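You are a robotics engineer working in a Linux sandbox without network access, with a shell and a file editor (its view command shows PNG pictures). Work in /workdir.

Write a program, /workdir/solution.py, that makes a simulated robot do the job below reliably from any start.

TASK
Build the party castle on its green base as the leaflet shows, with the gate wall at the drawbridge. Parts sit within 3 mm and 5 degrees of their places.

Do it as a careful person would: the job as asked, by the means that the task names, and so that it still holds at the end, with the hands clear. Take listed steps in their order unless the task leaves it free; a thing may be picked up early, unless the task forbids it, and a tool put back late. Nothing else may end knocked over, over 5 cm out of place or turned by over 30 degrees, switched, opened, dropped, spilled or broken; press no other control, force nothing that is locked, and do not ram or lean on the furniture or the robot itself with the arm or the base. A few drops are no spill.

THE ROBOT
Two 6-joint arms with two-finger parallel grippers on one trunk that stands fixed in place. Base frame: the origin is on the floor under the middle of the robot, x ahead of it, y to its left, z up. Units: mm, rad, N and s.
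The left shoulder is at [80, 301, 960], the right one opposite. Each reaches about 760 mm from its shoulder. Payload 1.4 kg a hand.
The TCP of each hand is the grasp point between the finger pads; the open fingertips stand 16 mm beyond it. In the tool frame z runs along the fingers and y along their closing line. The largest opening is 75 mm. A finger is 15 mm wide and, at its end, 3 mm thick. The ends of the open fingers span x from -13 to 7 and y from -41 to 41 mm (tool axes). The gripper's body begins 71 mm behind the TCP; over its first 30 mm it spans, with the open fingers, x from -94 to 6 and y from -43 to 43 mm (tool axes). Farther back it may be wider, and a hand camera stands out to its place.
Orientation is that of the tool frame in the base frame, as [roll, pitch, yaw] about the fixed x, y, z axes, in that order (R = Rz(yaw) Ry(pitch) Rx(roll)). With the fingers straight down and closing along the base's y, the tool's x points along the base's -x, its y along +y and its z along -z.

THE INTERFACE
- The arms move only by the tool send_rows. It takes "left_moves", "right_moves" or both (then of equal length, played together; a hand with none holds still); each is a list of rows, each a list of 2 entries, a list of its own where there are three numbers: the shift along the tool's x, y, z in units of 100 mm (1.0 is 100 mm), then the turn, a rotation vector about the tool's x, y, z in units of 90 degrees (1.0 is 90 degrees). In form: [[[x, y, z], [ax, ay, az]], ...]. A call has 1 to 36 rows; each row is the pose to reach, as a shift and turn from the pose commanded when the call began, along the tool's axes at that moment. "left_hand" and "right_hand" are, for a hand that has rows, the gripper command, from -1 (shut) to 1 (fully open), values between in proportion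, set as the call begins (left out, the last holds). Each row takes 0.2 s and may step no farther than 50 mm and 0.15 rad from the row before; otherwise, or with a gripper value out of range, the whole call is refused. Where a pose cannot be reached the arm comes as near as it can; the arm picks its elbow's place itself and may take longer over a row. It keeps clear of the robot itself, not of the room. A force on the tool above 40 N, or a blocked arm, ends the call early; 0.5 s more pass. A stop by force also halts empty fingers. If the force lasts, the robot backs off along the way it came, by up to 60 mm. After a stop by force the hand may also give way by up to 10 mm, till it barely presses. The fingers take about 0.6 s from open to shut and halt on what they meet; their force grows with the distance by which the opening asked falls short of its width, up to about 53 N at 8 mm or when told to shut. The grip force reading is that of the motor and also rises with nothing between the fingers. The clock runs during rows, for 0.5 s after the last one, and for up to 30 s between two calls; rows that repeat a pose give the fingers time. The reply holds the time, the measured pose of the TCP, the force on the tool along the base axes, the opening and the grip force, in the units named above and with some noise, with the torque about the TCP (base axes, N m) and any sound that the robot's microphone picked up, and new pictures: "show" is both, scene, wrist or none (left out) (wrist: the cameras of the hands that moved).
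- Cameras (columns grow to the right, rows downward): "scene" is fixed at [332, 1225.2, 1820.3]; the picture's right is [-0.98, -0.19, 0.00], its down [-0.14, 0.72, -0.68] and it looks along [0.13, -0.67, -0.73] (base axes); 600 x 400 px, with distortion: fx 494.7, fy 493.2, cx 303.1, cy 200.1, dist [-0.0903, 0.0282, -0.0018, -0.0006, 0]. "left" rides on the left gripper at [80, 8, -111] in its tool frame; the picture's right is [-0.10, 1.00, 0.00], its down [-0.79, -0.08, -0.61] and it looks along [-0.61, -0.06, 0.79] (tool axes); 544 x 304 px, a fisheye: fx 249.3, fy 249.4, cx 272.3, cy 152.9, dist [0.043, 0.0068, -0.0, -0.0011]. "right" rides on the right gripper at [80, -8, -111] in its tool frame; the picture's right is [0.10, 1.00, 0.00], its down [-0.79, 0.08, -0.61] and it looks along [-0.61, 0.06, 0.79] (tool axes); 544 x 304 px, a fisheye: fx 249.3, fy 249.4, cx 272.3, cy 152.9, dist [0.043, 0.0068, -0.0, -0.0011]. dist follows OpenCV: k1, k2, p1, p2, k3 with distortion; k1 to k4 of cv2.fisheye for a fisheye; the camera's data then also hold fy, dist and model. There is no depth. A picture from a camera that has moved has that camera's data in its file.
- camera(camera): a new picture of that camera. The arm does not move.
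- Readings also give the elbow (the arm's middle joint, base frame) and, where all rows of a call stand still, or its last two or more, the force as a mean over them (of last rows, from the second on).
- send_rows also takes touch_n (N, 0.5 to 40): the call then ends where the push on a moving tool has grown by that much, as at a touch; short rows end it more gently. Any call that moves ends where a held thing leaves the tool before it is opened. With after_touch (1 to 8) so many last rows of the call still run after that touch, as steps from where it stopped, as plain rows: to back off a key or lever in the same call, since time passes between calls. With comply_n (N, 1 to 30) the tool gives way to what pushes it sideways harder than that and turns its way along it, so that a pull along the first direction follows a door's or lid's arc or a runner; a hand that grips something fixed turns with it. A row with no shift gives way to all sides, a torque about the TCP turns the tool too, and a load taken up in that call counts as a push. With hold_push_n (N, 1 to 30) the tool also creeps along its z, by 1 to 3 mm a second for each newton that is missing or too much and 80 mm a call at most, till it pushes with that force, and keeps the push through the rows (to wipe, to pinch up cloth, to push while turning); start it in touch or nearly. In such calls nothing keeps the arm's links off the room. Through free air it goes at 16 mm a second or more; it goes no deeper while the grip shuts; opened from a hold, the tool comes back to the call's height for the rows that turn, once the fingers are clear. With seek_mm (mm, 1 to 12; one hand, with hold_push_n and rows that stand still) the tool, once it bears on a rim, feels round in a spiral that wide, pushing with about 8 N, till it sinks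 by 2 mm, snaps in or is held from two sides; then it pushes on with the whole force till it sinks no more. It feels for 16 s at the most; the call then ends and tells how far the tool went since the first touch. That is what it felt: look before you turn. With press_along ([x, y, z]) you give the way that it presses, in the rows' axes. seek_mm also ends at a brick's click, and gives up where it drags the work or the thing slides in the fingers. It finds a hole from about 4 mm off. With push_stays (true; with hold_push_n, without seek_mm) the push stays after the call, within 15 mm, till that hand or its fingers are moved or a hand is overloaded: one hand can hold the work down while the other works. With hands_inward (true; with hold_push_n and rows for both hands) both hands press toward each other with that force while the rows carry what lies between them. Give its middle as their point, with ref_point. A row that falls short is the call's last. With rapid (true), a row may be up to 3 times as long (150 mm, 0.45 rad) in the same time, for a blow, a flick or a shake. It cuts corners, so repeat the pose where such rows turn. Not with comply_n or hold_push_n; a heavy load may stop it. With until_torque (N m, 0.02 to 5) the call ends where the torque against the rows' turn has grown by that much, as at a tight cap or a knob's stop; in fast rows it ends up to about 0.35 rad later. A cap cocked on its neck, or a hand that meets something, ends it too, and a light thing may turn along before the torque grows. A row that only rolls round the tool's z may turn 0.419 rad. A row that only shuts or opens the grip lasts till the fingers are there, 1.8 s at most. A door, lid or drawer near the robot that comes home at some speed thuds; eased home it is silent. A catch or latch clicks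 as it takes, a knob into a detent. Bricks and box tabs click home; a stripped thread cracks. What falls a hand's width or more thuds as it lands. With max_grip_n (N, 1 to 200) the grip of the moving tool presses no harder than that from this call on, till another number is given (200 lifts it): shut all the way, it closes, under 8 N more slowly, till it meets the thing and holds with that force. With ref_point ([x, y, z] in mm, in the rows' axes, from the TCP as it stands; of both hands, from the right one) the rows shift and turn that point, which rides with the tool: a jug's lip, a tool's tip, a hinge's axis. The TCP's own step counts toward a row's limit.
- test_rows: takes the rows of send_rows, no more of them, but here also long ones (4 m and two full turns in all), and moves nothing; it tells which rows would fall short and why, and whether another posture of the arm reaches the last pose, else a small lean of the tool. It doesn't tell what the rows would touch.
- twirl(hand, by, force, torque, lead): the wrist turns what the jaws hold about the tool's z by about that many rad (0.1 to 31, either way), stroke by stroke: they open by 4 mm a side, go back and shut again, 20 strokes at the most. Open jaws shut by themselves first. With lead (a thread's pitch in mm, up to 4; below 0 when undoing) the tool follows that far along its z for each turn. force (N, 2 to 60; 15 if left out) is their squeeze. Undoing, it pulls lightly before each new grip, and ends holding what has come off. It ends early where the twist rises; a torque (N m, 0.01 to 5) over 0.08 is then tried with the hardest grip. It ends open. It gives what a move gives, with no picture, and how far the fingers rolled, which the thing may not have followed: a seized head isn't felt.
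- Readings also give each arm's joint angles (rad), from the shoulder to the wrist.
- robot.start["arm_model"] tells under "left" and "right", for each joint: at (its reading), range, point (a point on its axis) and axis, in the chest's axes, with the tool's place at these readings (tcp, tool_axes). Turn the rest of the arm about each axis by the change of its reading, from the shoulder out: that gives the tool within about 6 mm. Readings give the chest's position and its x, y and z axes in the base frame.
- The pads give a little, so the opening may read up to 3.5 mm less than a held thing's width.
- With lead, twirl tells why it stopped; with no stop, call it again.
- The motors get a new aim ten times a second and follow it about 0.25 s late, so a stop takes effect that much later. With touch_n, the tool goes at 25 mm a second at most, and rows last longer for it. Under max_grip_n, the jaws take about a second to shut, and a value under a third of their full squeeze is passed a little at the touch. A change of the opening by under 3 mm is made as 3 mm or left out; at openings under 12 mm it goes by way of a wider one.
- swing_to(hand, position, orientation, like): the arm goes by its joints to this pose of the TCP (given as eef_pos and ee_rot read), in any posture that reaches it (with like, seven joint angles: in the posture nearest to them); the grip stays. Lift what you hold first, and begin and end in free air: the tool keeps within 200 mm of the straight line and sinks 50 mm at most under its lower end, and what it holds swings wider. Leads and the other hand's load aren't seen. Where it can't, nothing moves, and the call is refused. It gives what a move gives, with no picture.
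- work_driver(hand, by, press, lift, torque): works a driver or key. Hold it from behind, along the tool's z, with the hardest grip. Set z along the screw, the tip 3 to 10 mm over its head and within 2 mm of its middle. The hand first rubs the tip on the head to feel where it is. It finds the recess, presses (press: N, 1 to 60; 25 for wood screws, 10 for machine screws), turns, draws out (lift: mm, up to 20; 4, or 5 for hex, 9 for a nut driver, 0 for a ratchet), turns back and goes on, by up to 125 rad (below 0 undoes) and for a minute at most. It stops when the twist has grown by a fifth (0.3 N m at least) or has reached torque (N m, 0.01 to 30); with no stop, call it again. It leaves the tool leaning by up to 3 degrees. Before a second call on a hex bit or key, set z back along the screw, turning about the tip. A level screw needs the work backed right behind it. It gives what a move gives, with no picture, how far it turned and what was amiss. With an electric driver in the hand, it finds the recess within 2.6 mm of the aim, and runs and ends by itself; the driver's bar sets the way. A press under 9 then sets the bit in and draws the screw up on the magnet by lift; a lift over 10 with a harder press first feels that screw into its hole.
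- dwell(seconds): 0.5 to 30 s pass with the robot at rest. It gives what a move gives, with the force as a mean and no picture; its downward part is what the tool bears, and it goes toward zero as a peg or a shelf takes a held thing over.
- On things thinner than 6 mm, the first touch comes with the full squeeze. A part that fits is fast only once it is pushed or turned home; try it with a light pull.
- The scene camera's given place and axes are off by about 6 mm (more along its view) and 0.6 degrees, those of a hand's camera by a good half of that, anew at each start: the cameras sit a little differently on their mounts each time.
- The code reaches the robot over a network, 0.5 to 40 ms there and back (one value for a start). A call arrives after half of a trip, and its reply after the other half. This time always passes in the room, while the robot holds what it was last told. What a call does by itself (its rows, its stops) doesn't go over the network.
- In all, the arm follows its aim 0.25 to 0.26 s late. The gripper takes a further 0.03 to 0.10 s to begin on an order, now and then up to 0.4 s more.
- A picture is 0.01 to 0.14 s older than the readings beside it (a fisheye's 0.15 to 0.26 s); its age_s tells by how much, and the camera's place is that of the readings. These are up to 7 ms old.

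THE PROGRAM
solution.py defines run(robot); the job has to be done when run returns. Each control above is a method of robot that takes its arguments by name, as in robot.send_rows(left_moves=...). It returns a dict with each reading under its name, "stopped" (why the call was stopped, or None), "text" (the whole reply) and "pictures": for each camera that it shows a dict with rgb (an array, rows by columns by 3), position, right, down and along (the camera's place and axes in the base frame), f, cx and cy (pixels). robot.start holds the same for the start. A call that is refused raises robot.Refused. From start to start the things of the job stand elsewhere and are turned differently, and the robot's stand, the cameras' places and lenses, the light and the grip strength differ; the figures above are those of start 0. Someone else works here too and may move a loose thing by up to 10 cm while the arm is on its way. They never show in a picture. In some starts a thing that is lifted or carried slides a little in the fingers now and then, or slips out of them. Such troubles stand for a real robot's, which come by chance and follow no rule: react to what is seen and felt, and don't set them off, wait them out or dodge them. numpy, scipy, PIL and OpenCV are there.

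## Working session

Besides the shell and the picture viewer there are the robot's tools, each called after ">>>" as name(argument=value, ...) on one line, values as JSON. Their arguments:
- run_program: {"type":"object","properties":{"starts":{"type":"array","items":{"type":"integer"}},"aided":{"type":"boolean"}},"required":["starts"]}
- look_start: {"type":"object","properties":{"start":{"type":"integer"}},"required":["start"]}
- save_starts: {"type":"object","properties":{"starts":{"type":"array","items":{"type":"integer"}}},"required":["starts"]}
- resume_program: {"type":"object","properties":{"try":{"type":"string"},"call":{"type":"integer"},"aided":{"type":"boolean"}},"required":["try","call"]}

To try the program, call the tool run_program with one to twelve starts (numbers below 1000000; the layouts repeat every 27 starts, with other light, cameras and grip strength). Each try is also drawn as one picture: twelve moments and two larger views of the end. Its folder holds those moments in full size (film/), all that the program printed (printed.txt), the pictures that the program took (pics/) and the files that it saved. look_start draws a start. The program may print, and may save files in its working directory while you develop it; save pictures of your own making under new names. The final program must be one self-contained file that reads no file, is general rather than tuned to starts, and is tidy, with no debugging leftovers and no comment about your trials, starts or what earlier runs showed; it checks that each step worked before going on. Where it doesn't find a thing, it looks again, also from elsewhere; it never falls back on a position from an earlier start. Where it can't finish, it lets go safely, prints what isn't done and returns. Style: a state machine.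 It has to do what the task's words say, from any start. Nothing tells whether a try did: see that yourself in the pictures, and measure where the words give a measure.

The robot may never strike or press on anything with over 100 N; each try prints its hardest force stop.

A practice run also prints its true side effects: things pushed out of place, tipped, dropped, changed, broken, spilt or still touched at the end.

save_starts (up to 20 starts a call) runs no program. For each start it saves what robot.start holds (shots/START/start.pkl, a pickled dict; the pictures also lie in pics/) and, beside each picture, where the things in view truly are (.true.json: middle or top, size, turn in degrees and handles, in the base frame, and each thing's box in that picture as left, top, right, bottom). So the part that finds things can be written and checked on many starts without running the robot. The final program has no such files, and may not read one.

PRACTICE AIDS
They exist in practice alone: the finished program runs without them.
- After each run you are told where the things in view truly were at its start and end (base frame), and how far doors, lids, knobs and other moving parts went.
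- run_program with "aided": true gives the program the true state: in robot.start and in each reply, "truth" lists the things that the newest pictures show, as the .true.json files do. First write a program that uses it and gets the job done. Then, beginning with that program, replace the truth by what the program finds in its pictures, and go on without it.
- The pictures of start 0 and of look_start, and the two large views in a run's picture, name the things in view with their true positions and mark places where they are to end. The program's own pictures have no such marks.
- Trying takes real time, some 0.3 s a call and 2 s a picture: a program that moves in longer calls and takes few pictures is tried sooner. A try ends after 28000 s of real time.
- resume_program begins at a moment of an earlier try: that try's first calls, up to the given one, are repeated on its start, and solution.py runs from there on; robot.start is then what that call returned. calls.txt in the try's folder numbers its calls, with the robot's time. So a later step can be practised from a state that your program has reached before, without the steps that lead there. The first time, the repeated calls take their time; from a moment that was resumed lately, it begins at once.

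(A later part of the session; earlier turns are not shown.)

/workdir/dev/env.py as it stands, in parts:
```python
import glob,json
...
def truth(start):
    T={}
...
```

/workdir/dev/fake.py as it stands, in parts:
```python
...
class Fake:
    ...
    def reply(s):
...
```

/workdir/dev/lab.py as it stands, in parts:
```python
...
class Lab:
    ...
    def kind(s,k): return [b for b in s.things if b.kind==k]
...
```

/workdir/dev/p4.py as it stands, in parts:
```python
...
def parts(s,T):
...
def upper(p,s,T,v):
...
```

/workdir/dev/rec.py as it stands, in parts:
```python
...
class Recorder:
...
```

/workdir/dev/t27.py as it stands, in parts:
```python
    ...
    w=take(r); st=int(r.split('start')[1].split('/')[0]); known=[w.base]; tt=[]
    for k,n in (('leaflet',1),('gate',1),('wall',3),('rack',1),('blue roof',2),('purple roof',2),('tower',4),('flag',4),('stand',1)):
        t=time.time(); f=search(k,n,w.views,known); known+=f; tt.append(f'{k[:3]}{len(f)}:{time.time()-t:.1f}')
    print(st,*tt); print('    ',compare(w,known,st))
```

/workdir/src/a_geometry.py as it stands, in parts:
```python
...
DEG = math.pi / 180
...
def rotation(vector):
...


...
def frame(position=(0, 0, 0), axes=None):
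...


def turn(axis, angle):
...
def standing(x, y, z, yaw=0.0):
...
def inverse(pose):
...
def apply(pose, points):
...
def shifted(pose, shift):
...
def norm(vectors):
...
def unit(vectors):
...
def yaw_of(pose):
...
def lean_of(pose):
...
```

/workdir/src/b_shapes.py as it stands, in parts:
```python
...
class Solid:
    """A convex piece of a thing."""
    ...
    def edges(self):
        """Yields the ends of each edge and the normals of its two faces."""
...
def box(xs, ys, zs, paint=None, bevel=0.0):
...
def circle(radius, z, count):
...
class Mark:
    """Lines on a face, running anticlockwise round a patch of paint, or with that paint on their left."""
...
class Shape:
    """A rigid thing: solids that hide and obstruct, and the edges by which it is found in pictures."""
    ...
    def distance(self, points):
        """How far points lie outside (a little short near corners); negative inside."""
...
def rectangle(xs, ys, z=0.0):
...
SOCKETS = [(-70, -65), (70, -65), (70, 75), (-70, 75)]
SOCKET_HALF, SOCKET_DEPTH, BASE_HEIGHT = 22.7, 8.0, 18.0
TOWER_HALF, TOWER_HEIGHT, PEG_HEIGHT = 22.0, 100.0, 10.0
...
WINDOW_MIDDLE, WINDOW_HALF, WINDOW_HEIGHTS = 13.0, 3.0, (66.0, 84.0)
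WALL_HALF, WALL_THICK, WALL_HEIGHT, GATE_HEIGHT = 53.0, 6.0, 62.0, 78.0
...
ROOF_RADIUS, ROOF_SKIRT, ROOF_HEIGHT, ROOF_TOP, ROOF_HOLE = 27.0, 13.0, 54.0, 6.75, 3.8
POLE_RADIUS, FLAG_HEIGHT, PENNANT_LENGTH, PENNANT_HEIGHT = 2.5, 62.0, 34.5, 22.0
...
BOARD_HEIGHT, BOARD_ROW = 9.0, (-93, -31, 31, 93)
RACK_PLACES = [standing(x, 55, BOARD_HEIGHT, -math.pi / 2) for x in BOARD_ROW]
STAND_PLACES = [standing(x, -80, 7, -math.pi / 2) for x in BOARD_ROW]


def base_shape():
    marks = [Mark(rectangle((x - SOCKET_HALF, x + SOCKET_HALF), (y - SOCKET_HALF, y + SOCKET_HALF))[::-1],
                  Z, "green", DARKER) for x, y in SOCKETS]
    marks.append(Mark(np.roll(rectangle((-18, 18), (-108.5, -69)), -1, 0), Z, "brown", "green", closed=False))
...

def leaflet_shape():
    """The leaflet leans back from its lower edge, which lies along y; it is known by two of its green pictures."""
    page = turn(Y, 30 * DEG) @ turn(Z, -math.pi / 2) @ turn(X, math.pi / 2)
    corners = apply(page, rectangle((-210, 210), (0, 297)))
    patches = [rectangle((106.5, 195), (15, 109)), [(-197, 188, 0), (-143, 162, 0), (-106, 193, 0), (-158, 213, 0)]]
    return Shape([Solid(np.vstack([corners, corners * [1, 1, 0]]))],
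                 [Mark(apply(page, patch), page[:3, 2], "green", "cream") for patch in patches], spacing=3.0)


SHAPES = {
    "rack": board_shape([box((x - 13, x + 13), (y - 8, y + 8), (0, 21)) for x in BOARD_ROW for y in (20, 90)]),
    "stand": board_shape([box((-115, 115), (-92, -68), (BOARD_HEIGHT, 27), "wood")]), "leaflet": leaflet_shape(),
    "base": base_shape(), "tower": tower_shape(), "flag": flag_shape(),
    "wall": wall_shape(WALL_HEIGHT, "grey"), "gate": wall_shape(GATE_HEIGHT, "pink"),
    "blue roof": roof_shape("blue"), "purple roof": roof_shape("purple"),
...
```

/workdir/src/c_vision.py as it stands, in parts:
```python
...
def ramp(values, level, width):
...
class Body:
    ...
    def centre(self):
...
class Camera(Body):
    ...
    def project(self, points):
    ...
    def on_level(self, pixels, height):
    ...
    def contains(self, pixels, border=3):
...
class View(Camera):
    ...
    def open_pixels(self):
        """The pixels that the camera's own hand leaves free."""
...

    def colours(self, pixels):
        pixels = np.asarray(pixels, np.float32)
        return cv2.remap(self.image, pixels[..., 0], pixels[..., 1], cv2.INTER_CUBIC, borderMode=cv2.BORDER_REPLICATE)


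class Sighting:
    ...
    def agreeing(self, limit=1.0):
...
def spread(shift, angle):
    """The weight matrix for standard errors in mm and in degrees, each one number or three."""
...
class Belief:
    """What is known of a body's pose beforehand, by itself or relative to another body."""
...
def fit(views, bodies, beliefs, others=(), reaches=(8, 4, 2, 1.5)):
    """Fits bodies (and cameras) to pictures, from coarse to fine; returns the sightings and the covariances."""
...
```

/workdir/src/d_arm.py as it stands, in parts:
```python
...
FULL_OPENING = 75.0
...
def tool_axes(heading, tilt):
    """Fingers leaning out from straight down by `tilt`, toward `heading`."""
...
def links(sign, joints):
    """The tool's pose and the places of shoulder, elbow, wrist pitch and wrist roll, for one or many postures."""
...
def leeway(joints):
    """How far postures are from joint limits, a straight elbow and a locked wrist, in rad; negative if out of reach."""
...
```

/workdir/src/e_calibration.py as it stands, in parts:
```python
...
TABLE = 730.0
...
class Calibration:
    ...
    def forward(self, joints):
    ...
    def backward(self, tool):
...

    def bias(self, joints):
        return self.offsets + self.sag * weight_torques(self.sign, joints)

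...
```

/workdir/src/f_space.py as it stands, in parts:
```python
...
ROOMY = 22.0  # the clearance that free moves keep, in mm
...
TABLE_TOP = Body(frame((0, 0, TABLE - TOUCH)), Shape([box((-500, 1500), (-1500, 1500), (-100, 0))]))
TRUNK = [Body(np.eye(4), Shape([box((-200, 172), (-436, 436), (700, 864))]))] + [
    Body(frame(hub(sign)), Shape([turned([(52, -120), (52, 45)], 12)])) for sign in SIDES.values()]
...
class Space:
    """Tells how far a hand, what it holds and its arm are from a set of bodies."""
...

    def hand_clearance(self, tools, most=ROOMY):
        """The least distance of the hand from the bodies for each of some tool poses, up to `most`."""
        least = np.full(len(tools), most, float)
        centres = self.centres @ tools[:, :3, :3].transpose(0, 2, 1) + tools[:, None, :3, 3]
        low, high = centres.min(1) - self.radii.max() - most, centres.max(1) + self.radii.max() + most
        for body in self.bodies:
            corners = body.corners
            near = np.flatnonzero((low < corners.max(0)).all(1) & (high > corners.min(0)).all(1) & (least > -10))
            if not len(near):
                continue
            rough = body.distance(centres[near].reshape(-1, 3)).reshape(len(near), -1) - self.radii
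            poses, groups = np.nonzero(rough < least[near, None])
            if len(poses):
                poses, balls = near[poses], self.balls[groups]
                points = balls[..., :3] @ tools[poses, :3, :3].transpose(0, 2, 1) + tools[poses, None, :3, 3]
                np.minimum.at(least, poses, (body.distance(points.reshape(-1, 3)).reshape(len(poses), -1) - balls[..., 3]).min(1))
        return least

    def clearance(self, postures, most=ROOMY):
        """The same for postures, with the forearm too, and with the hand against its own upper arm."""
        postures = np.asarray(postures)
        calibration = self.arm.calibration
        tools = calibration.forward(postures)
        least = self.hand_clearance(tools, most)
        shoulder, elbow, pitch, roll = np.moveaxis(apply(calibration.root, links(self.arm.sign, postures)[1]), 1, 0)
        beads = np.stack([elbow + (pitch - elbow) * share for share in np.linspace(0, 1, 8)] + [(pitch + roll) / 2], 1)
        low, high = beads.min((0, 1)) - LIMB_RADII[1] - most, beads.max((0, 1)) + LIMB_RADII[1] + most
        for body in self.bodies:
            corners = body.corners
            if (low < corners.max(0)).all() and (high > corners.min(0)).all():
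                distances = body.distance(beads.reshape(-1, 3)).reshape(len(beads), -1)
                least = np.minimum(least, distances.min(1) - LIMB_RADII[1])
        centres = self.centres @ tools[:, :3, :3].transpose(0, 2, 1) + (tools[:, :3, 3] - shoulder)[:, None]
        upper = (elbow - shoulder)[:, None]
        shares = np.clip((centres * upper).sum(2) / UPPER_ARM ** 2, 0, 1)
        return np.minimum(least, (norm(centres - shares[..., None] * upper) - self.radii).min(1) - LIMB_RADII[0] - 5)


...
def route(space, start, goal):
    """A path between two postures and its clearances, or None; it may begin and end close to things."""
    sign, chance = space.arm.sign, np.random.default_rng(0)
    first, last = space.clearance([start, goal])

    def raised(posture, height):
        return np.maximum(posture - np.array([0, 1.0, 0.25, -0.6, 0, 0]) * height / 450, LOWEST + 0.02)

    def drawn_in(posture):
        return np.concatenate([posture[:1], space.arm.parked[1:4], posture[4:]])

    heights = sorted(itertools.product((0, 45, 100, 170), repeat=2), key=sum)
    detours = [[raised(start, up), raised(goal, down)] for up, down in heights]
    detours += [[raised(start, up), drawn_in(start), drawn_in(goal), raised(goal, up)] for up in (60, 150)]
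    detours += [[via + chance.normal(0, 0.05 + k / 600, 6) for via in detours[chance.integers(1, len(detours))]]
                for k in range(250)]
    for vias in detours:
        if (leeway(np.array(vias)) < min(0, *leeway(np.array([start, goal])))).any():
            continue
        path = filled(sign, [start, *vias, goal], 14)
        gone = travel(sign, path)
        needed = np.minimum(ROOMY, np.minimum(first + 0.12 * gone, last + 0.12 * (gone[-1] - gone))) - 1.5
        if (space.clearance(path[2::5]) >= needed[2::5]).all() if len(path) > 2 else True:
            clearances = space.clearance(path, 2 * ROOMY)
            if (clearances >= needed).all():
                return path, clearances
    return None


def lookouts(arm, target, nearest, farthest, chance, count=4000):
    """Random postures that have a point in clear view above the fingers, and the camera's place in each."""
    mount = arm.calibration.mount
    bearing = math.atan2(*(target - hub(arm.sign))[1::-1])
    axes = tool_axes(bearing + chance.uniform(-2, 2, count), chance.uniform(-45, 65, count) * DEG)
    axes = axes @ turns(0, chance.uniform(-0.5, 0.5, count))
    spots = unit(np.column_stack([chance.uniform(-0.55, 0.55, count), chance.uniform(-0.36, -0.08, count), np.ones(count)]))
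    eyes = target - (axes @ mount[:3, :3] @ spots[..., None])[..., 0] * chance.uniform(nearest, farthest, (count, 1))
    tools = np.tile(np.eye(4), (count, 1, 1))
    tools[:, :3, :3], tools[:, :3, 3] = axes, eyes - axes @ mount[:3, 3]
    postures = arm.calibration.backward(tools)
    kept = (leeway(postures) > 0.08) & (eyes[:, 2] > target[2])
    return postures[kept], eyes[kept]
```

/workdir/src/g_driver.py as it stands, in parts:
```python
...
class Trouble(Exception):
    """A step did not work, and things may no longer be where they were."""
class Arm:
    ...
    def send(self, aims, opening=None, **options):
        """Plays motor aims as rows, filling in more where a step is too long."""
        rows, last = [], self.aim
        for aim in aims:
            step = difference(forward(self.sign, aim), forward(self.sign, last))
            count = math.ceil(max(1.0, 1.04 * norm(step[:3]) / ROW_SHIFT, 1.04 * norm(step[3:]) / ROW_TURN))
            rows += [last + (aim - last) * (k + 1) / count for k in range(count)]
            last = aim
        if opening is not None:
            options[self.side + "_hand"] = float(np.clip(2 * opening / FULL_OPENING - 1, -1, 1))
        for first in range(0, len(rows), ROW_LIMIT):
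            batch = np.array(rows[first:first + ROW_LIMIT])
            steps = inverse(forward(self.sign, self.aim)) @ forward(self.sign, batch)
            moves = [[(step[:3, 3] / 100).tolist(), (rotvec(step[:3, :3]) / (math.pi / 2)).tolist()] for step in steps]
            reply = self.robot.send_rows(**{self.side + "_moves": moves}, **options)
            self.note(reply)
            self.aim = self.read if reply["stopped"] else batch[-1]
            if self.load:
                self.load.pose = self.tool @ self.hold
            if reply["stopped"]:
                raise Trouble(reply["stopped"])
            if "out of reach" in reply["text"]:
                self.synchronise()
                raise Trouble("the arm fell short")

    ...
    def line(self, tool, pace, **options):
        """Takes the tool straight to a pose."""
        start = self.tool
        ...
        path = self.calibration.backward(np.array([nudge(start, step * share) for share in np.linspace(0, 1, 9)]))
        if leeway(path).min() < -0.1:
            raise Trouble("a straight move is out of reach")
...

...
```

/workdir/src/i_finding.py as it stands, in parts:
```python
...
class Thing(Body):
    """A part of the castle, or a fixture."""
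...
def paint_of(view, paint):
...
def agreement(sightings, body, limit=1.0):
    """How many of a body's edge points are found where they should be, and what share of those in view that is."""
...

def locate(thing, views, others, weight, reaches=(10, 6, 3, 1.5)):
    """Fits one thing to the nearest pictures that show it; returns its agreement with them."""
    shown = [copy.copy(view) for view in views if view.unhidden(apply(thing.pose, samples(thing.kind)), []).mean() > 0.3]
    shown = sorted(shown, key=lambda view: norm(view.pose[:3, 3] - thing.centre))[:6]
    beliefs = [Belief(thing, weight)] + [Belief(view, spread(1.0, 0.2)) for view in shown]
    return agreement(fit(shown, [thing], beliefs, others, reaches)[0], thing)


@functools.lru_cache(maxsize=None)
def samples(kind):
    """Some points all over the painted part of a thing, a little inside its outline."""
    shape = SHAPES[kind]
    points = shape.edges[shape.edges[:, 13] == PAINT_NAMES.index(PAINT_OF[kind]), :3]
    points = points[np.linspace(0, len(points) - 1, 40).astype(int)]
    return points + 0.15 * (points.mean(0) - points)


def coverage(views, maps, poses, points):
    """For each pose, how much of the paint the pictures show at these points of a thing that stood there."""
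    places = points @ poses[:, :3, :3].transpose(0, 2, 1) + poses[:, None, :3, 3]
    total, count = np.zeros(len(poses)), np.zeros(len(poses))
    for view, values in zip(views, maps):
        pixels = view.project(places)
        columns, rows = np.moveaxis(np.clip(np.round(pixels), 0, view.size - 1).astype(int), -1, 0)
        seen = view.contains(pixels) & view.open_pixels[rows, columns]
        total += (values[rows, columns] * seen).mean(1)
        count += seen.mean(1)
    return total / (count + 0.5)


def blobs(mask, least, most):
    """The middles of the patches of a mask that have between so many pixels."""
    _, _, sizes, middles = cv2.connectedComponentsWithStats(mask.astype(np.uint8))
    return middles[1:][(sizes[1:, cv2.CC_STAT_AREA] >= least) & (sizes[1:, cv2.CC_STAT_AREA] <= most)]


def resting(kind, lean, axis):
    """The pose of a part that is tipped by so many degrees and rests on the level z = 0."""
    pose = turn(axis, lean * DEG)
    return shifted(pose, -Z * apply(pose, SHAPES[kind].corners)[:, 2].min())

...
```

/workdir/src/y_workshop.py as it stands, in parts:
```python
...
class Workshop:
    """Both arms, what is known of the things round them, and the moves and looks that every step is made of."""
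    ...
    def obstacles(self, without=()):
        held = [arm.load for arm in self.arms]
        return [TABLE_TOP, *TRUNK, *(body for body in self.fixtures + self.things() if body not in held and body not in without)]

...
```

```bash
cd /workdir && python3 - <<'EOF'
p='/workdir/src/i_finding.py'; s=open(p).read()
s=s[:s.index('def locate(')]
s+='''def locate(thing, views, others, weight, reaches=(10, 6, 3, 1.5)):
    """Fits one thing to the nearest pictures that show it; returns its agreement with them."""
    probes = apply(thing.pose, LOOKS[thing.kind].corners)
    near = sorted(views, key=lambda view: norm(view.pose[:3, 3] - thing.centre))
    shown = [copy.copy(view) for view in itertools.islice((view for view in near if view.shows(probes).mean() > 0.4), 7)]
    beliefs = [Belief(thing, weight)] + [Belief(view, spread(0.7, 0.15)) for view in shown]
    sightings = fit(shown, [thing], beliefs, others, reaches)[0]
    count, share = agreement(sightings, thing)
    return count - 0.7 * max((sighting.agreeing() for sighting in sightings), default=0), share


# How each kind is picked out: its paint, the corners of a convex patch of that, and the ways that it may rest,
# each as its lean, the heights over the table and the turns to try.
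Look = collections.namedtuple("Look", "paint corners rests")
WALL_RESTS = [(0, (9,), range(0, 180, 12)), (90, (4, 20), range(0, 360, 20))]
ROOF_RESTS = [(0, (0, 9, 18), (0,)), (15, (0,), range(0, 360, 45)), (116, (4, 18), range(0, 360, 30))]
FLAG_RESTS = [(0, (7,), range(0, 360, 15)), (90, (4, 18), range(0, 360, 20)), (-90, (4, 18), range(0, 360, 20))]
LOOKS = {
    "base": Look("green", rectangle((-105, 105), (-110, 110)), []),
    "tower": Look("cream", box((-22, 22), (-22, 22), (0, TOWER_HEIGHT)).corners, []),
    "wall": Look("grey", box((-WALL_HALF, WALL_HALF), (-3, 3), (0, WALL_HEIGHT - 4)).corners, WALL_RESTS),
    "gate": Look("pink", box((-WALL_HALF, WALL_HALF), (-3, 3), (0, GATE_HEIGHT - 4)).corners, WALL_RESTS),
    "blue roof": Look("blue", SHAPES["blue roof"].corners[::4], ROOF_RESTS),
    "purple roof": Look("purple", SHAPES["purple roof"].corners[::4], ROOF_RESTS),
    "flag": Look("yellow", SHAPES["flag"].solids[1].corners, FLAG_RESTS),
    "rack": Look("board", rectangle((-139, 139), (-134, 134), BOARD_HEIGHT), []),
    "stand": Look("board", rectangle((-139, 139), (-134, 134), BOARD_HEIGHT), []),
    "leaflet": Look("green", apply(PAGE, PAGE_PATCHES[0]), [(0, (0,), range(-40, 41, 5))]),
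}
HOLDERS = {"rack": (("wall", "gate"), RACK_PLACES), "stand": (("flag",), STAND_PLACES)}
FIXTURES = ("leaflet", *HOLDERS)
COMPASS = np.array(circle(1, 0, 12))[:, :2]
WINDOW_SPOTS = np.array([apply(turn(Z, quarter * math.pi / 2), (side * WINDOW_MIDDLE, -TOWER_HALF, np.mean(WINDOW_HEIGHTS)))
                         for quarter in range(4) for side in (-1, 1)])


def placed_at(poses, points):
    return np.asarray(points, float) @ poses[:, :3, :3].transpose(0, 2, 1) + poses[:, None, :3, 3]


def read_off(view, values, pixels):
    """A map's values at pixels, and which of those the picture shows."""
    columns, rows = np.moveaxis(np.clip(np.round(pixels), 0, view.size - 1).astype(int), -1, 0)
    return values[rows, columns], view.contains(pixels) & view.open_pixels[rows, columns]


def filling(views, maps, poses, corners):
    """How well the paint in the pictures fills the outline of a convex patch at each pose, and ends there."""
    places = placed_at(poses, corners)
    total, count = np.zeros(len(poses)), np.zeros(len(poses))
    outward = np.vstack([COMPASS, unit(COMPASS + np.roll(COMPASS, 1, 0))])
    for view, values in zip(views, maps):
        near = np.flatnonzero(view.shows(places.mean(1)) & (norm(places.mean(1) - view.pose[:3, 3]) < 600))
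        pixels = view.project(places[near])
        rim = np.take_along_axis(pixels, (pixels @ COMPASS.T).argmax(1)[..., None], 1)
        rim = np.hstack([rim, (rim + np.roll(rim, 1, 1)) / 2])
        inside, seen = read_off(view, values, 0.75 * rim + 0.25 * rim.mean(1, keepdims=True))
        outside = read_off(view, values, rim + 4 * outward)[0]
        total[near] += (inside * (1 - 0.7 * outside) * seen).mean(1)
        count[near] += seen.mean(1)
    return total / (count + 1)


def blobs(view, values, least, most):
    """The middles of the patches in a map that have between so many pixels."""
    _, _, sizes, middles = cv2.connectedComponentsWithStats(((values > 0.5) & view.open_pixels).astype(np.uint8))
    return middles[1:][(sizes[1:, cv2.CC_STAT_AREA] >= least) & (sizes[1:, cv2.CC_STAT_AREA] <= most)]


def resting(kind, lean):
    """The pose of a thing that is tipped about its x axis by so many degrees and rests on the level z = 0."""
    pose = turn(X, lean * DEG)
    return shifted(pose, -Z * apply(pose, SHAPES[kind].corners)[:, 2].min())


def blob_guesses(kind, views, maps):
    """Poses that put the middle of a thing's paint on the middle of a patch, for each way that it may rest."""
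    rests = np.reshape([standing(0, 0, TABLE + height, yaw * DEG) @ resting(kind, lean)
                        for lean, heights, yaws in LOOKS[kind].rests for height in heights for yaw in yaws], (-1, 4, 4))
    middles = placed_at(rests, LOOKS[kind].corners).mean(1)
    for view, values in zip(views, maps):
        for pixel in blobs(view, values, 15 if kind == "flag" else 150, 30000):
            poses = rests.copy()
            poses[:, :3, 3] += view.on_level(pixel, middles[:, 2]) - middles
            yield from poses


def window_map(view):
    """Where a picture has small patches that are more purple than the cream round them."""
    logs = np.log(view.image + 4)
    blue = cv2.GaussianBlur(logs[..., 2] - logs[..., 1], (0, 0), 0.8)
    peaks = cv2.morphologyEx(blue, cv2.MORPH_TOPHAT, np.ones((15, 15)))
    return ramp(peaks, 0.2, 0.12) * ramp(blue, 0.03, 0.1) * (logs[..., 0] > logs[..., 1] + 0.03)


def tower_guesses(views, maps):
    """Poses of a tower, upright, leaning or lying, whose upper face has its windows on two patches."""
    middle = WINDOW_SPOTS[:2].mean(0)
    for view, values in zip(views, maps):
        pixels = blobs(view, values, 5, 700)
        for lean in (0, 25, 55, 78, 90, 105):
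            rest = shifted(resting("tower", -lean), Z * (TABLE + 4))
            places = view.on_level(pixels, apply(rest, middle)[2])
            gaps = places[:, None] - places
            for i, j in np.argwhere(abs(norm(gaps) - 2 * WINDOW_MIDDLE) < 4.5):
                pose = turn(Z, math.atan2(gaps[i, j, 1], gaps[i, j, 0])) @ rest
                pose = shifted(pose, (places[i] + places[j]) / 2 - apply(pose, middle))
                if apply(inverse(pose), view.pose[:3, 3])[1] < -2 * TOWER_HALF:
                    yield pose


def holder_guesses(kind, known):
    """Poses of a part in each place of its holder, or of a holder round each of its parts."""
    for holder, (kinds, places) in HOLDERS.items():
        for thing, place in itertools.product(known, places):
            if thing.kind == holder and kind in kinds:
                yield thing.pose @ place
            elif thing.kind in kinds and kind == holder:
                for pose in (thing.pose @ turn(Z, half) @ inverse(place) for half in (0, math.pi)):
                    yield standing(*pose[:2, 3], TABLE, yaw_of(pose))


def guesses(kind, views, known):
    """Likely poses of a thing of this kind, the likeliest first."""
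    maps = [paint_of(view, LOOKS[kind].paint) for view in views]
    windows = [window_map(view) for view in views] if kind == "tower" else []
    held = list(holder_guesses(kind, known))
    poses = np.reshape([*held, *blob_guesses(kind, views, maps), *tower_guesses(views, windows)], (-1, 4, 4))
    favour = 0.3 * (np.arange(len(poses)) < len(held))
    kept = (abs(poses[:, 0, 3] - 510) < 390) & (abs(poses[:, 1, 3] - 100) < 700)
    poses = poses[kept]
    scores = filling(views, maps, poses, LOOKS[kind].corners) + favour[kept]
    if windows:
        hits, seen = zip(*(read_off(view, cv2.dilate(values, np.ones((5, 5))), view.project(placed_at(poses, WINDOW_SPOTS)))
                           for view, values in zip(views, windows)))
        scores += (np.array(hits) * seen).sum((0, 2)) / (np.sum(seen, (0, 2)) + 8)
    order = np.argsort(-scores)
    return poses[order[scores[order] > 0.15]]


def overlap(thing, other):
    """Whether two things would be in the same place; boards only count among themselves."""
    if (thing.kind in HOLDERS) != (other.kind in HOLDERS):
        return False
    cores = [apply(body.pose, 0.7 * body.shape.edges[::8, :3] + 0.3 * body.shape.centre) for body in (thing, other)]
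    near = 6 if thing.kind == other.kind else -4
    return min(thing.distance(cores[1]).min(), other.distance(cores[0]).min()) < near


def search(kind, count, views, known):
    """Up to so many things of a kind that the pictures show besides the known ones."""
    found, tried = [], []
    weight = spread([10, 10, 0.5], [0.1, 0.1, 6]) if kind in FIXTURES else spread(8, 10)
    for pose in guesses(kind, views, known):
        thing, corners = Thing(kind, pose), apply(pose, LOOKS[kind].corners)
        if any(norm(corners[:, None] - earlier).min(1).max() < 9 for earlier in tried):
            continue
        if any(overlap(thing, other) for other in known) or sum(overlap(thing, entry[2]) for entry in found) >= 3:
            continue
        tried.append(corners)
        points, share = locate(thing, views, known, weight)
        if VERBOSE: print('   try',kind,pose[:3,3],round(lean_of(pose)/DEG),'->',thing.pose[:3,3],round(lean_of(thing.pose)/DEG),points,round(share,2))
        if points > 30 and share > 0.45 and not any(overlap(thing, other) for other in known):
            found.append((points * share ** 2, share, thing))
        best = []
        for _, share, thing in sorted(found, key=lambda entry: -entry[0]):
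            if len(best) < count and not any(overlap(thing, other) for _, other in best):
                best.append((share, thing))
        if len(tried) >= 6 + 7 * count or sum(share > 0.8 for share, _ in best) == count:
            break
    return [thing for _, thing in best] if tried else []


VERBOSE = False
'''
open(p,'w').write(s)
p='/workdir/src/b_shapes.py'; s=open(p).read()
a=s.index('def leaflet_shape'); b=s.index('SHAPES = {')
s=s[:a]+'''def leaflet_shape():
    corners = apply(PAGE, rectangle((-210, 210), (0, 297)))
    return Shape([Solid(np.vstack([corners, corners * [1, 1, 0]]))],
                 [Mark(apply(PAGE, patch), PAGE[:3, 2], "green", "cream") for patch in PAGE_PATCHES], spacing=3.0)


'''+s[b:]
s=s.replace('''STAND_PLACES = [standing(x, -80, 7, -math.pi / 2) for x in BOARD_ROW]
''','''STAND_PLACES = [standing(x, -80, 7, -math.pi / 2) for x in BOARD_ROW]

# The leaflet leans back from its lower edge, which lies along y; it is known by two of its green pictures.
PAGE = turn(Y, 30 * DEG) @ turn(Z, -math.pi / 2) @ turn(X, math.pi / 2)
PAGE_PATCHES = [rectangle((106.5, 195), (15, 109)), [(-197, 188, 0), (-143, 162, 0), (-106, 193, 0), (-158, 213, 0)]]
''')
open(p,'w').write(s)
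p='/workdir/src/c_vision.py'; s=open(p).read()
s=s.replace('''    def colours(self, pixels):''','''    def shows(self, points):
        pixels = self.project(points)
        columns, rows = np.moveaxis(np.clip(np.round(pixels), 0, self.size - 1).astype(int), -1, 0)
        return self.contains(pixels) & self.open_pixels[rows, columns]

    def colours(self, pixels):''')
open(p,'w').write(s)
p='/workdir/dev/t27.py'; s=open(p).read()
s=s.replace("(('leaflet',1),('gate',1),('wall',3),('rack',1),('blue roof',2),('purple roof',2),('tower',4),('flag',4),('stand',1))","(('leaflet',1),('gate',1),('rack',1),('wall',3),('blue roof',2),('purple roof',2),('tower',4),('flag',1),('stand',1),('flag',3))").replace('w.views,known','w.views+w.calibration_views,known')
open(p,'w').write(s)
EOF
python3 dev/t27.py 'runs/022*'
```

```text
54 lea1:1.1 gat1:0.2 rac1:0.1 wal3:2.2 blu2:1.4 pur2:0.4 tow4:3.6 fla1:1.3 sta1:0.6 fla3:1.9
     
55 lea1:1.1 gat1:0.9 rac1:0.5 wal3:0.6 blu2:1.5 pur2:0.4 tow4:3.6 fla1:1.5 sta0:0.6 fla3:2.9
     flag[499 313 769][-1 -3  3]L-1
60 lea1:1.0 gat1:0.2 rac1:0.5 wal3:0.7 blu2:0.3 pur2:0.3 tow4:3.2 fla1:1.3 sta1:0.1 fla3:0.8
     purple roof[ 701 -340  757][ 4 -2 -3]L1 tower[680 438 752][ 4  0 -2]L-0
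62 lea1:1.0 gat1:0.2 rac1:0.5 wal3:2.1 blu2:1.2 pur2:1.5 tow4:0.8 fla1:1.3 sta1:0.1 fla3:2.3
     
71 lea1:0.8 gat1:0.2 rac1:0.5 wal3:0.6 blu2:1.2 pur2:0.4 tow4:3.3 fla1:1.4 sta1:0.6 fla3:2.3
     
72 lea1:1.0 gat1:0.2 rac1:0.5 wal3:0.6 blu2:0.3 pur2:0.3 tow4:3.7 fla1:1.5 sta1:0.6 fla3:0.9
     flag[550 268 769][-1  5 -1]L7 purple roof[ 520 -432  757][ 6  0 -1]L0 tower[651 583 752][-1  4 -3]L0 tower[724 443 785][ 0  4 -2]L0
```

```bash
cd /workdir && python3 - <<'EOF'
p='/workdir/src/e_calibration.py'; s=open(p).read()
s=s.replace('''    def bias(self, joints):''','''    def leeway(self, joints):
        """How far the motors' aims would be from their limits, in rad."""
        return leeway(joints - self.offsets) - 0.03

    def bias(self, joints):''')
open(p,'w').write(s)
p='/workdir/src/f_space.py'; s=open(p).read()
s=s.replace('''    def hand_clearance(self, tools, most=ROOMY):
        """The least distance of the hand from the bodies for each of some tool poses, up to `most`."""
        least = np.full(len(tools), most, float)
''','''    def hand_clearance(self, tools, bodies, most):
        """The least distance of the hand from some bodies for each of some tool poses, up to `most`."""
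        least = np.full(len(tools), most, float)
''').replace('''        for body in self.bodies:
            corners = body.corners
            near =''','''        for body in bodies:
            corners = body.corners
            near =''')
s=s.replace('''        """The same for postures, with the forearm too, and with the hand against its own upper arm."""''','''        """The same for postures, with the forearm too; the hand keeps off the robot's own body as the readings have it."""''')
s=s.replace('''        tools = calibration.forward(postures)
        least = self.hand_clearance(tools, most)
        shoulder, elbow, pitch, roll = np.moveaxis(apply(calibration.root, links(self.arm.sign, postures)[1]), 1, 0)
        beads = np.stack([elbow + (pitch - elbow) * share for share in np.linspace(0, 1, 8)] + [(pitch + roll) / 2], 1)
''','''        tools, places = links(self.arm.sign, postures - calibration.offsets)
        least = np.minimum(self.hand_clearance(calibration.forward(postures), self.bodies, most), self.hand_clearance(tools, TRUNK, most))
        shoulder, elbow, pitch, roll = np.moveaxis(places, 1, 0)
        beads = np.stack([elbow + (pitch - elbow) * share for share in np.linspace(0, 1, 8)] + [(pitch + roll) / 2], 1)
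''')
s=s.replace("(leeway(np.array(vias)) < min(0, *leeway(np.array([start, goal])))).any()","calibration.leeway(np.array(vias)).min() < min(0, *calibration.leeway(np.array([start, goal])))")
s=s.replace("    sign, chance = space.arm.sign, np.random.default_rng(0)","    sign, calibration, chance = space.arm.sign, space.arm.calibration, np.random.default_rng(0)")
s=s.replace("kept = (leeway(postures) > 0.08)","kept = (arm.calibration.leeway(postures) > 0.08)")
open(p,'w').write(s)
p='/workdir/src/y_workshop.py'; s=open(p).read()
s=s.replace("[TABLE_TOP, *TRUNK, *(body","[TABLE_TOP, *(body")
open(p,'w').write(s)
p='/workdir/src/g_driver.py'; s=open(p).read()
s=s.replace('''raise Trouble("the arm fell short")''','''raise Trouble(next(line for line in reply["text"].splitlines() if "out of reach" in line))''')
s=s.replace("if leeway(path).min() < -0.1:","if self.calibration.leeway(path).min() < -0.1:")
open(p,'w').write(s)
EOF
cat > src/j_planning.py <<'EOF'


# ---------------------------------------------------------------- grasps and plans

SNUG = 3.5  # the least clearance of a hand at a grasp, in mm
BACK_OFF, LIFT, HOVER = 55.0, 28.0, 14.0
REGRASP_COST = 12.0
FLAG_DEPTH = 18.0

# A way to hold a part: the tool's pose and the point between the pads in the part's frame, the part's width there,
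# how much wider the fingers are to open, and how little it is liked.
Grasp = collections.namedtuple("Grasp", "tool pinch width spare cost")


def grasp(pinch, pad, axes, width, spare, cost):
    return Grasp(frame(pinch, axes) @ frame(np.negative(pad)), np.array(pinch, float), width, spare, cost)


def tower_grasps():
    return [grasp((0, 0, height), (-5, 0, 2), tool_axes(0.0, tilt * DEG), 2 * TOWER_HALF, 26,
                  ((tilt - 20) / 40) ** 2 + (82 - height) / 25)
            for height in (82, 62, 42) for tilt in np.arange(-120, 121, 7.5)]


def wall_grasps(height):
    faces = [grasp((x, 0, height - 13), (-3, 0, 7), tool_axes(0.0, tilt * DEG), WALL_THICK, 26, ((tilt - 20) / 40) ** 2 + abs(x) / 25)
             for x in (-42, -28, -14, 0, 14, 28, 42) for tilt in np.arange(-60, 91, 7.5)]
    flat = rotation(X * math.pi / 2)
    edges = [grasp((x, 0, height / 2), (6 * np.sign(tilt), 0, 14.5), flat @ tool_axes(0.0, tilt * DEG), height, 13, 8)
             for x in (-30, 30) for tilt in (-30, -15, 0, 15, 30, 45)]
    return faces + edges * (height < FULL_OPENING - 8)


def roof_grasps():
    return [grasp((0, 0, 2.5 + 6 * (abs(math.cos(tilt)) + abs(math.sin(tilt)))), (0, 0, 10), tool_axes(0.0, tilt),
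                  2 * ROOF_RADIUS, 21, ((tilt / DEG - 15) / 40) ** 2) for tilt in np.arange(-150, 151, 7.5) * DEG]


def flag_grasps():
    return [grasp((2, 0, 50), (-2, 0, 7), tool_axes(heading, tilt * DEG), 2 * POLE_RADIUS, 24, ((tilt - 20) / 40) ** 2)
            for heading in (0.0, math.pi) for tilt in np.arange(-45, 91, 7.5)]


def skews(axis, most, step, price):
    """Turns by which the fingers may stand askew to a part, which then turns into line as they shut; with their costs."""
    return [(rotation(axis * sign * angle * DEG), price * (angle / most) ** 1.5 + 0.5, angle * DEG)
            for angle in np.arange(step, most + 1, step) for sign in (-1, 1)]


class Handling:
    """How a kind of part may be gripped, and how exactly it has to be brought to its place."""

    def __init__(self, grasps, symmetry, askew, force, play, rests=()):
        self.grasps, self.force, self.play, self.rests = grasps, force, play, rests
        self.tools = np.array([each.tool for each in grasps])
        self.pinches = np.array([each.pinch for each in grasps])
        self.costs = np.array([each.cost for each in grasps])
        self.openings = np.array([each.width + each.spare for each in grasps])
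        self.symmetries = np.array([turn(Z, k * 2 * math.pi / symmetry) for k in range(symmetry)])
        self.skews = [(np.eye(3), 0.0, 0.0), *askew]


ROOF_HANDLING = Handling(roof_grasps(), 24, [], 25, 1.0, [(0, (0,))])
HANDLING = {
    "tower": Handling(tower_grasps(), 4, skews(Z, 24, 12, 3) + skews(X, 30, 10, 4), 30, 0.5,
                      [(0, (0, 30, 60)), (90, range(0, 360, 30))]),
    "wall": Handling(wall_grasps(WALL_HEIGHT), 2, skews(X, 28, 4, 14), 25, 0.6),
    "gate": Handling(wall_grasps(GATE_HEIGHT), 2, skews(X, 28, 4, 14), 25, 0.6),
    "blue roof": ROOF_HANDLING, "purple roof": ROOF_HANDLING,
    "flag": Handling(flag_grasps(), 1, skews(Z, 56, 8, 5), 20, 0.8),
}

# A place in the castle: the part's pose in the base's frame, and how far above that it enters its socket, grooves or hole.
Slot = collections.namedtuple("Slot", "name kind pose depth")
CORNERS = ("front left", "front right", "back right", "back left")
TOWER_TOP = TOWER_HEIGHT - SOCKET_DEPTH
STEPS = [
    [Slot(f"{name} tower", "tower", standing(x, y, -SOCKET_DEPTH), SOCKET_DEPTH) for name, (x, y) in zip(CORNERS, SOCKETS)],
    [Slot(f"{name} wall", "wall", standing(x, y, 0, yaw * DEG), TOWER_TOP)
     for name, x, y, yaw in (("left", -70, 5, 90), ("right", 70, 5, 90), ("back", 0, 75, 0))],
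    [Slot("gate", "gate", standing(0, -65, 0), TOWER_TOP)],
    [Slot(f"{name} roof", f"{colour} roof", standing(x, y, TOWER_TOP), PEG_HEIGHT)
     for name, (x, y), colour in zip(CORNERS, SOCKETS, ("purple", "blue", "purple", "blue"))],
    [Slot(f"{name} flag", "flag", standing(x, y, TOWER_TOP + ROOF_HEIGHT - FLAG_DEPTH), FLAG_DEPTH)
     for name, (x, y) in zip(CORNERS, SOCKETS)],
]


def backed_off(tools, distance):
    """Tool poses drawn away from a part, half upward and half back along the fingers."""
    poses = np.array(tools)
    poses[..., :3, 3] += distance * unit(Z - poses[..., :3, 2])
    return poses


def ease(arm, bodies, tools, opening, rises):
    """The cost of coming to each tool pose, of leaving it, and of rising from it by the given heights; inf if it can't."""
    costs, index = np.full(len(tools), np.inf), np.arange(len(tools))
    moves = [lambda poses: poses, lambda poses: backed_off(poses, BACK_OFF), lambda poses: backed_off(poses, 20)]
    moves += [functools.partial(shifted, shift=Z * rise) for rise in rises]
    postures, slack = [], np.full(len(tools), 1.0)
    for move in moves:
        joints = np.full((len(tools), 6), np.nan)
        joints[index] = arm.calibration.backward(move(tools[index]))
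        slack[index] = np.minimum(slack[index], arm.calibration.leeway(joints[index]))
        index = index[slack[index] > 0]
        postures.append(joints)
    space, room = Space(arm, bodies, opening), np.full(len(tools), 12.0)
    for joints in postures:
        if len(index):
            room[index] = np.minimum(room[index], space.clearance(joints[index], 12.0))
            index = index[room[index] >= SNUG]
    costs[index] = 4 * ((12 - room[index]) / 8.5) ** 2 + 3 * np.maximum(0, 1 - slack[index] / 0.3) ** 2
    return costs


class Options:
    """For each arm and each grasp of a part, the cheapest way found to have the hand there."""

    def __init__(self, handling):
        self.costs = np.full((2, len(handling.grasps)), np.inf)
        self.tools = np.zeros(self.costs.shape + (4, 4))
        self.openings, self.notes = np.zeros(self.costs.shape), np.zeros(self.costs.shape)

    def offer(self, arms, bodies, tools, openings, rises, cost=0.0, note=0.0):
        """Tries tool poses (by symmetry and grasp) and keeps those that are cheaper than what is known."""
        for (side, arm), opening in itertools.product(enumerate(arms), np.unique(openings)):
            grasps = np.flatnonzero((openings == opening) & (self.costs[side] > cost))
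            if len(grasps):
                costs = cost + ease(arm, bodies, tools[:, grasps].reshape(-1, 4, 4), opening, rises).reshape(len(tools), -1)
                better = costs.min(0) < self.costs[side, grasps]
                grasps, best = grasps[better], costs.argmin(0)[better]
                self.costs[side, grasps], self.tools[side, grasps] = costs.min(0)[better], tools[best, grasps]
                self.openings[side, grasps], self.notes[side, grasps] = opening, note


def pick_options(arms, bodies, part):
    """The ways to take a part where it is; the notes tell the angle of the skew."""
    handling = HANDLING[part.kind]
    options = Options(handling)
    for twist, cost, angle in handling.skews:
        tools = handling.tools.copy()
        tools[:, :3, :3] = twist @ tools[:, :3, :3]
        tools[:, :3, 3] = handling.pinches + (tools[:, :3, 3] - handling.pinches) @ twist.T
        openings = np.minimum(handling.openings + 6 * round(9 * math.sin(angle)), FULL_OPENING)
        options.offer(arms, bodies + [part], (part.pose @ handling.symmetries)[:, None] @ tools, openings, [LIFT], cost, angle)
    options.costs += handling.costs
    return options


def slot_options(arms, bodies, base, slot):
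    """The ways to let go of a part in its place; the notes tell how far it then still has to slide down."""
    handling = HANDLING[slot.kind]
    options = Options(handling)
    openings = np.minimum(handling.openings, [each.width + 18 for each in handling.grasps])
    variants = [(np.eye(4), 0.0, 0.0)]
    if slot.depth > 60:
        variants += [(frame(Z * short), short / 5, short) for short in (8, 16, 24, 32)]
    if slot.kind == "flag":
        variants += [(turn(X, lean * DEG), 1 + abs(lean) / 2, 0.0) for lean in (-3, 3, -6, 6)]
    for change, cost, short in variants:
        tools = (base.pose @ slot.pose @ change @ handling.symmetries)[:, None] @ handling.tools
        top = slot.depth + HOVER - short
        options.offer(arms, bodies, tools, openings, np.linspace(top, 0, math.ceil(top / 30), endpoint=False), cost, short)
    options.costs += handling.costs
    return options


def rest_options(arms, bodies, kind, pose):
    """The ways to set a part down at a pose, which are also ways to take it up from there."""
    handling = HANDLING[kind]
    options = Options(handling)
    options.offer(arms, bodies, (pose @ handling.symmetries)[:, None] @ handling.tools, handling.openings, [LIFT])
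    options.costs += handling.costs / 2
    return options


def cheapest(first, second):
    """The cost, arm and grasp of the best way that suits both."""
    total = first.costs + second.costs
    return total.min(), *np.unravel_index(total.argmin(), total.shape)
EOF
cat > dev/sim.py <<'EOF'
# offline layouts from the truth files
exec(open('/workdir/dev/env.py').read()); exec(open('/workdir/dev/fake.py').read())
def layout(s):
    w=Workshop(Recorder(Fake(s))); T=truth(s); w.parts=[]
    for a in w.arms: a.read=a.aim=a.parked.copy()
    for t in T:
        k=t['kind']; P=standing(*t['centre'],t['yaw']*DEG)
        if k=='tower' and t['tilt']>30: P=P@turn(Y,t['tilt']*DEG*LYING.get((s,int(t['centre'][0])),1))
        b=Thing(k,P@frame(-SHAPES[k].centre))
        if k=='base': w.base=b
        else: w.parts.append(b)
    g=[b for b in w.parts if b.kind=='gate'][0]; f=[b for b in w.parts if b.kind=='flag'][0]
    flat=lambda P:standing(*P[:2,3],730,yaw_of(P))
    w.fixtures=[Thing('rack',flat(g.pose@inverse(RACK_PLACES[1]))),Thing('stand',flat(f.pose@inverse(STAND_PLACES[0])))]
    x=max(f.pose[0,3]+320,max(b.corners[:,0].max() for b in w.parts if b.kind=='tower' and b.centre[1]<620)+(5 if s!=26 else -25))
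    w.fixtures.append(Thing('leaflet',standing(x,f.pose[1,3]+120,730)))
    for b in w.parts:
        if 'roof' in b.kind: b.pose[2,3]=739 if b.pose[2,3]>731 else 730
    return w
LYING={}
EOF
cat > dev/t28.py <<'EOF'
exec(open('/workdir/dev/sim.py').read())
for s in eval(sys.argv[1]):
    w=layout(s); t=time.time(); out=[]; loose=list(w.parts)
    for step in STEPS:
        slots=list(step)
        while slots:
            B=w.obstacles(); 
            worst=[slot_options(w.arms,B+[Thing(o.kind,w.base.pose@o.pose) for o in slots if o is not sl],w.base,sl).costs.min() for sl in slots]
            sl=slots[int(np.argmax(worst))]; D=slot_options(w.arms,B,w.base,sl); res=[]
            for p in loose:
                if p.kind==sl.kind:
                    P=pick_options(w.arms,w.obstacles([p]),p); res.append((cheapest(P,D),p,P))
            (c,a,g),p,P=min(res,key=lambda r:(r[0][0],r[2].costs.min()))
            tag=sl.kind[0].upper() if sl.kind!='gate' else 'G'
            f=lambda O:''.join('LR'[i] for i in range(2) if np.isfinite(O.costs[i].min())) or '-'
            out.append(f"{tag}{'LR'[a]}{c:.0f}"+(f"s{P.notes[a,g]/DEG:.0f}" if P.notes[a,g] else '')+(f"d{D.notes[a,g]:.0f}" if D.notes[a,g] else '') if np.isfinite(c) else f'{tag}[{f(P)}>{f(D)}]')
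            loose.remove(p); slots.remove(sl); p.pose=w.base.pose@sl.pose
    print(s,' '.join(out),'%.0fs'%(time.time()-t),flush=True)
EOF
python3 dev/t28.py 'range(3)'
```

```text
Traceback (most recent call last):
  File "/workdir/dev/t28.py", line 13, in <module>
    (c,a,g),p,P=min(res,key=lambda r:(r[0][0],r[2].costs.min()))
                ~~~^^^^^^^^^^^^^^^^^^^^^^^^^^^^^^^^^^^^^^^^^^^^^
ValueError: min() iterable argument is empty
```

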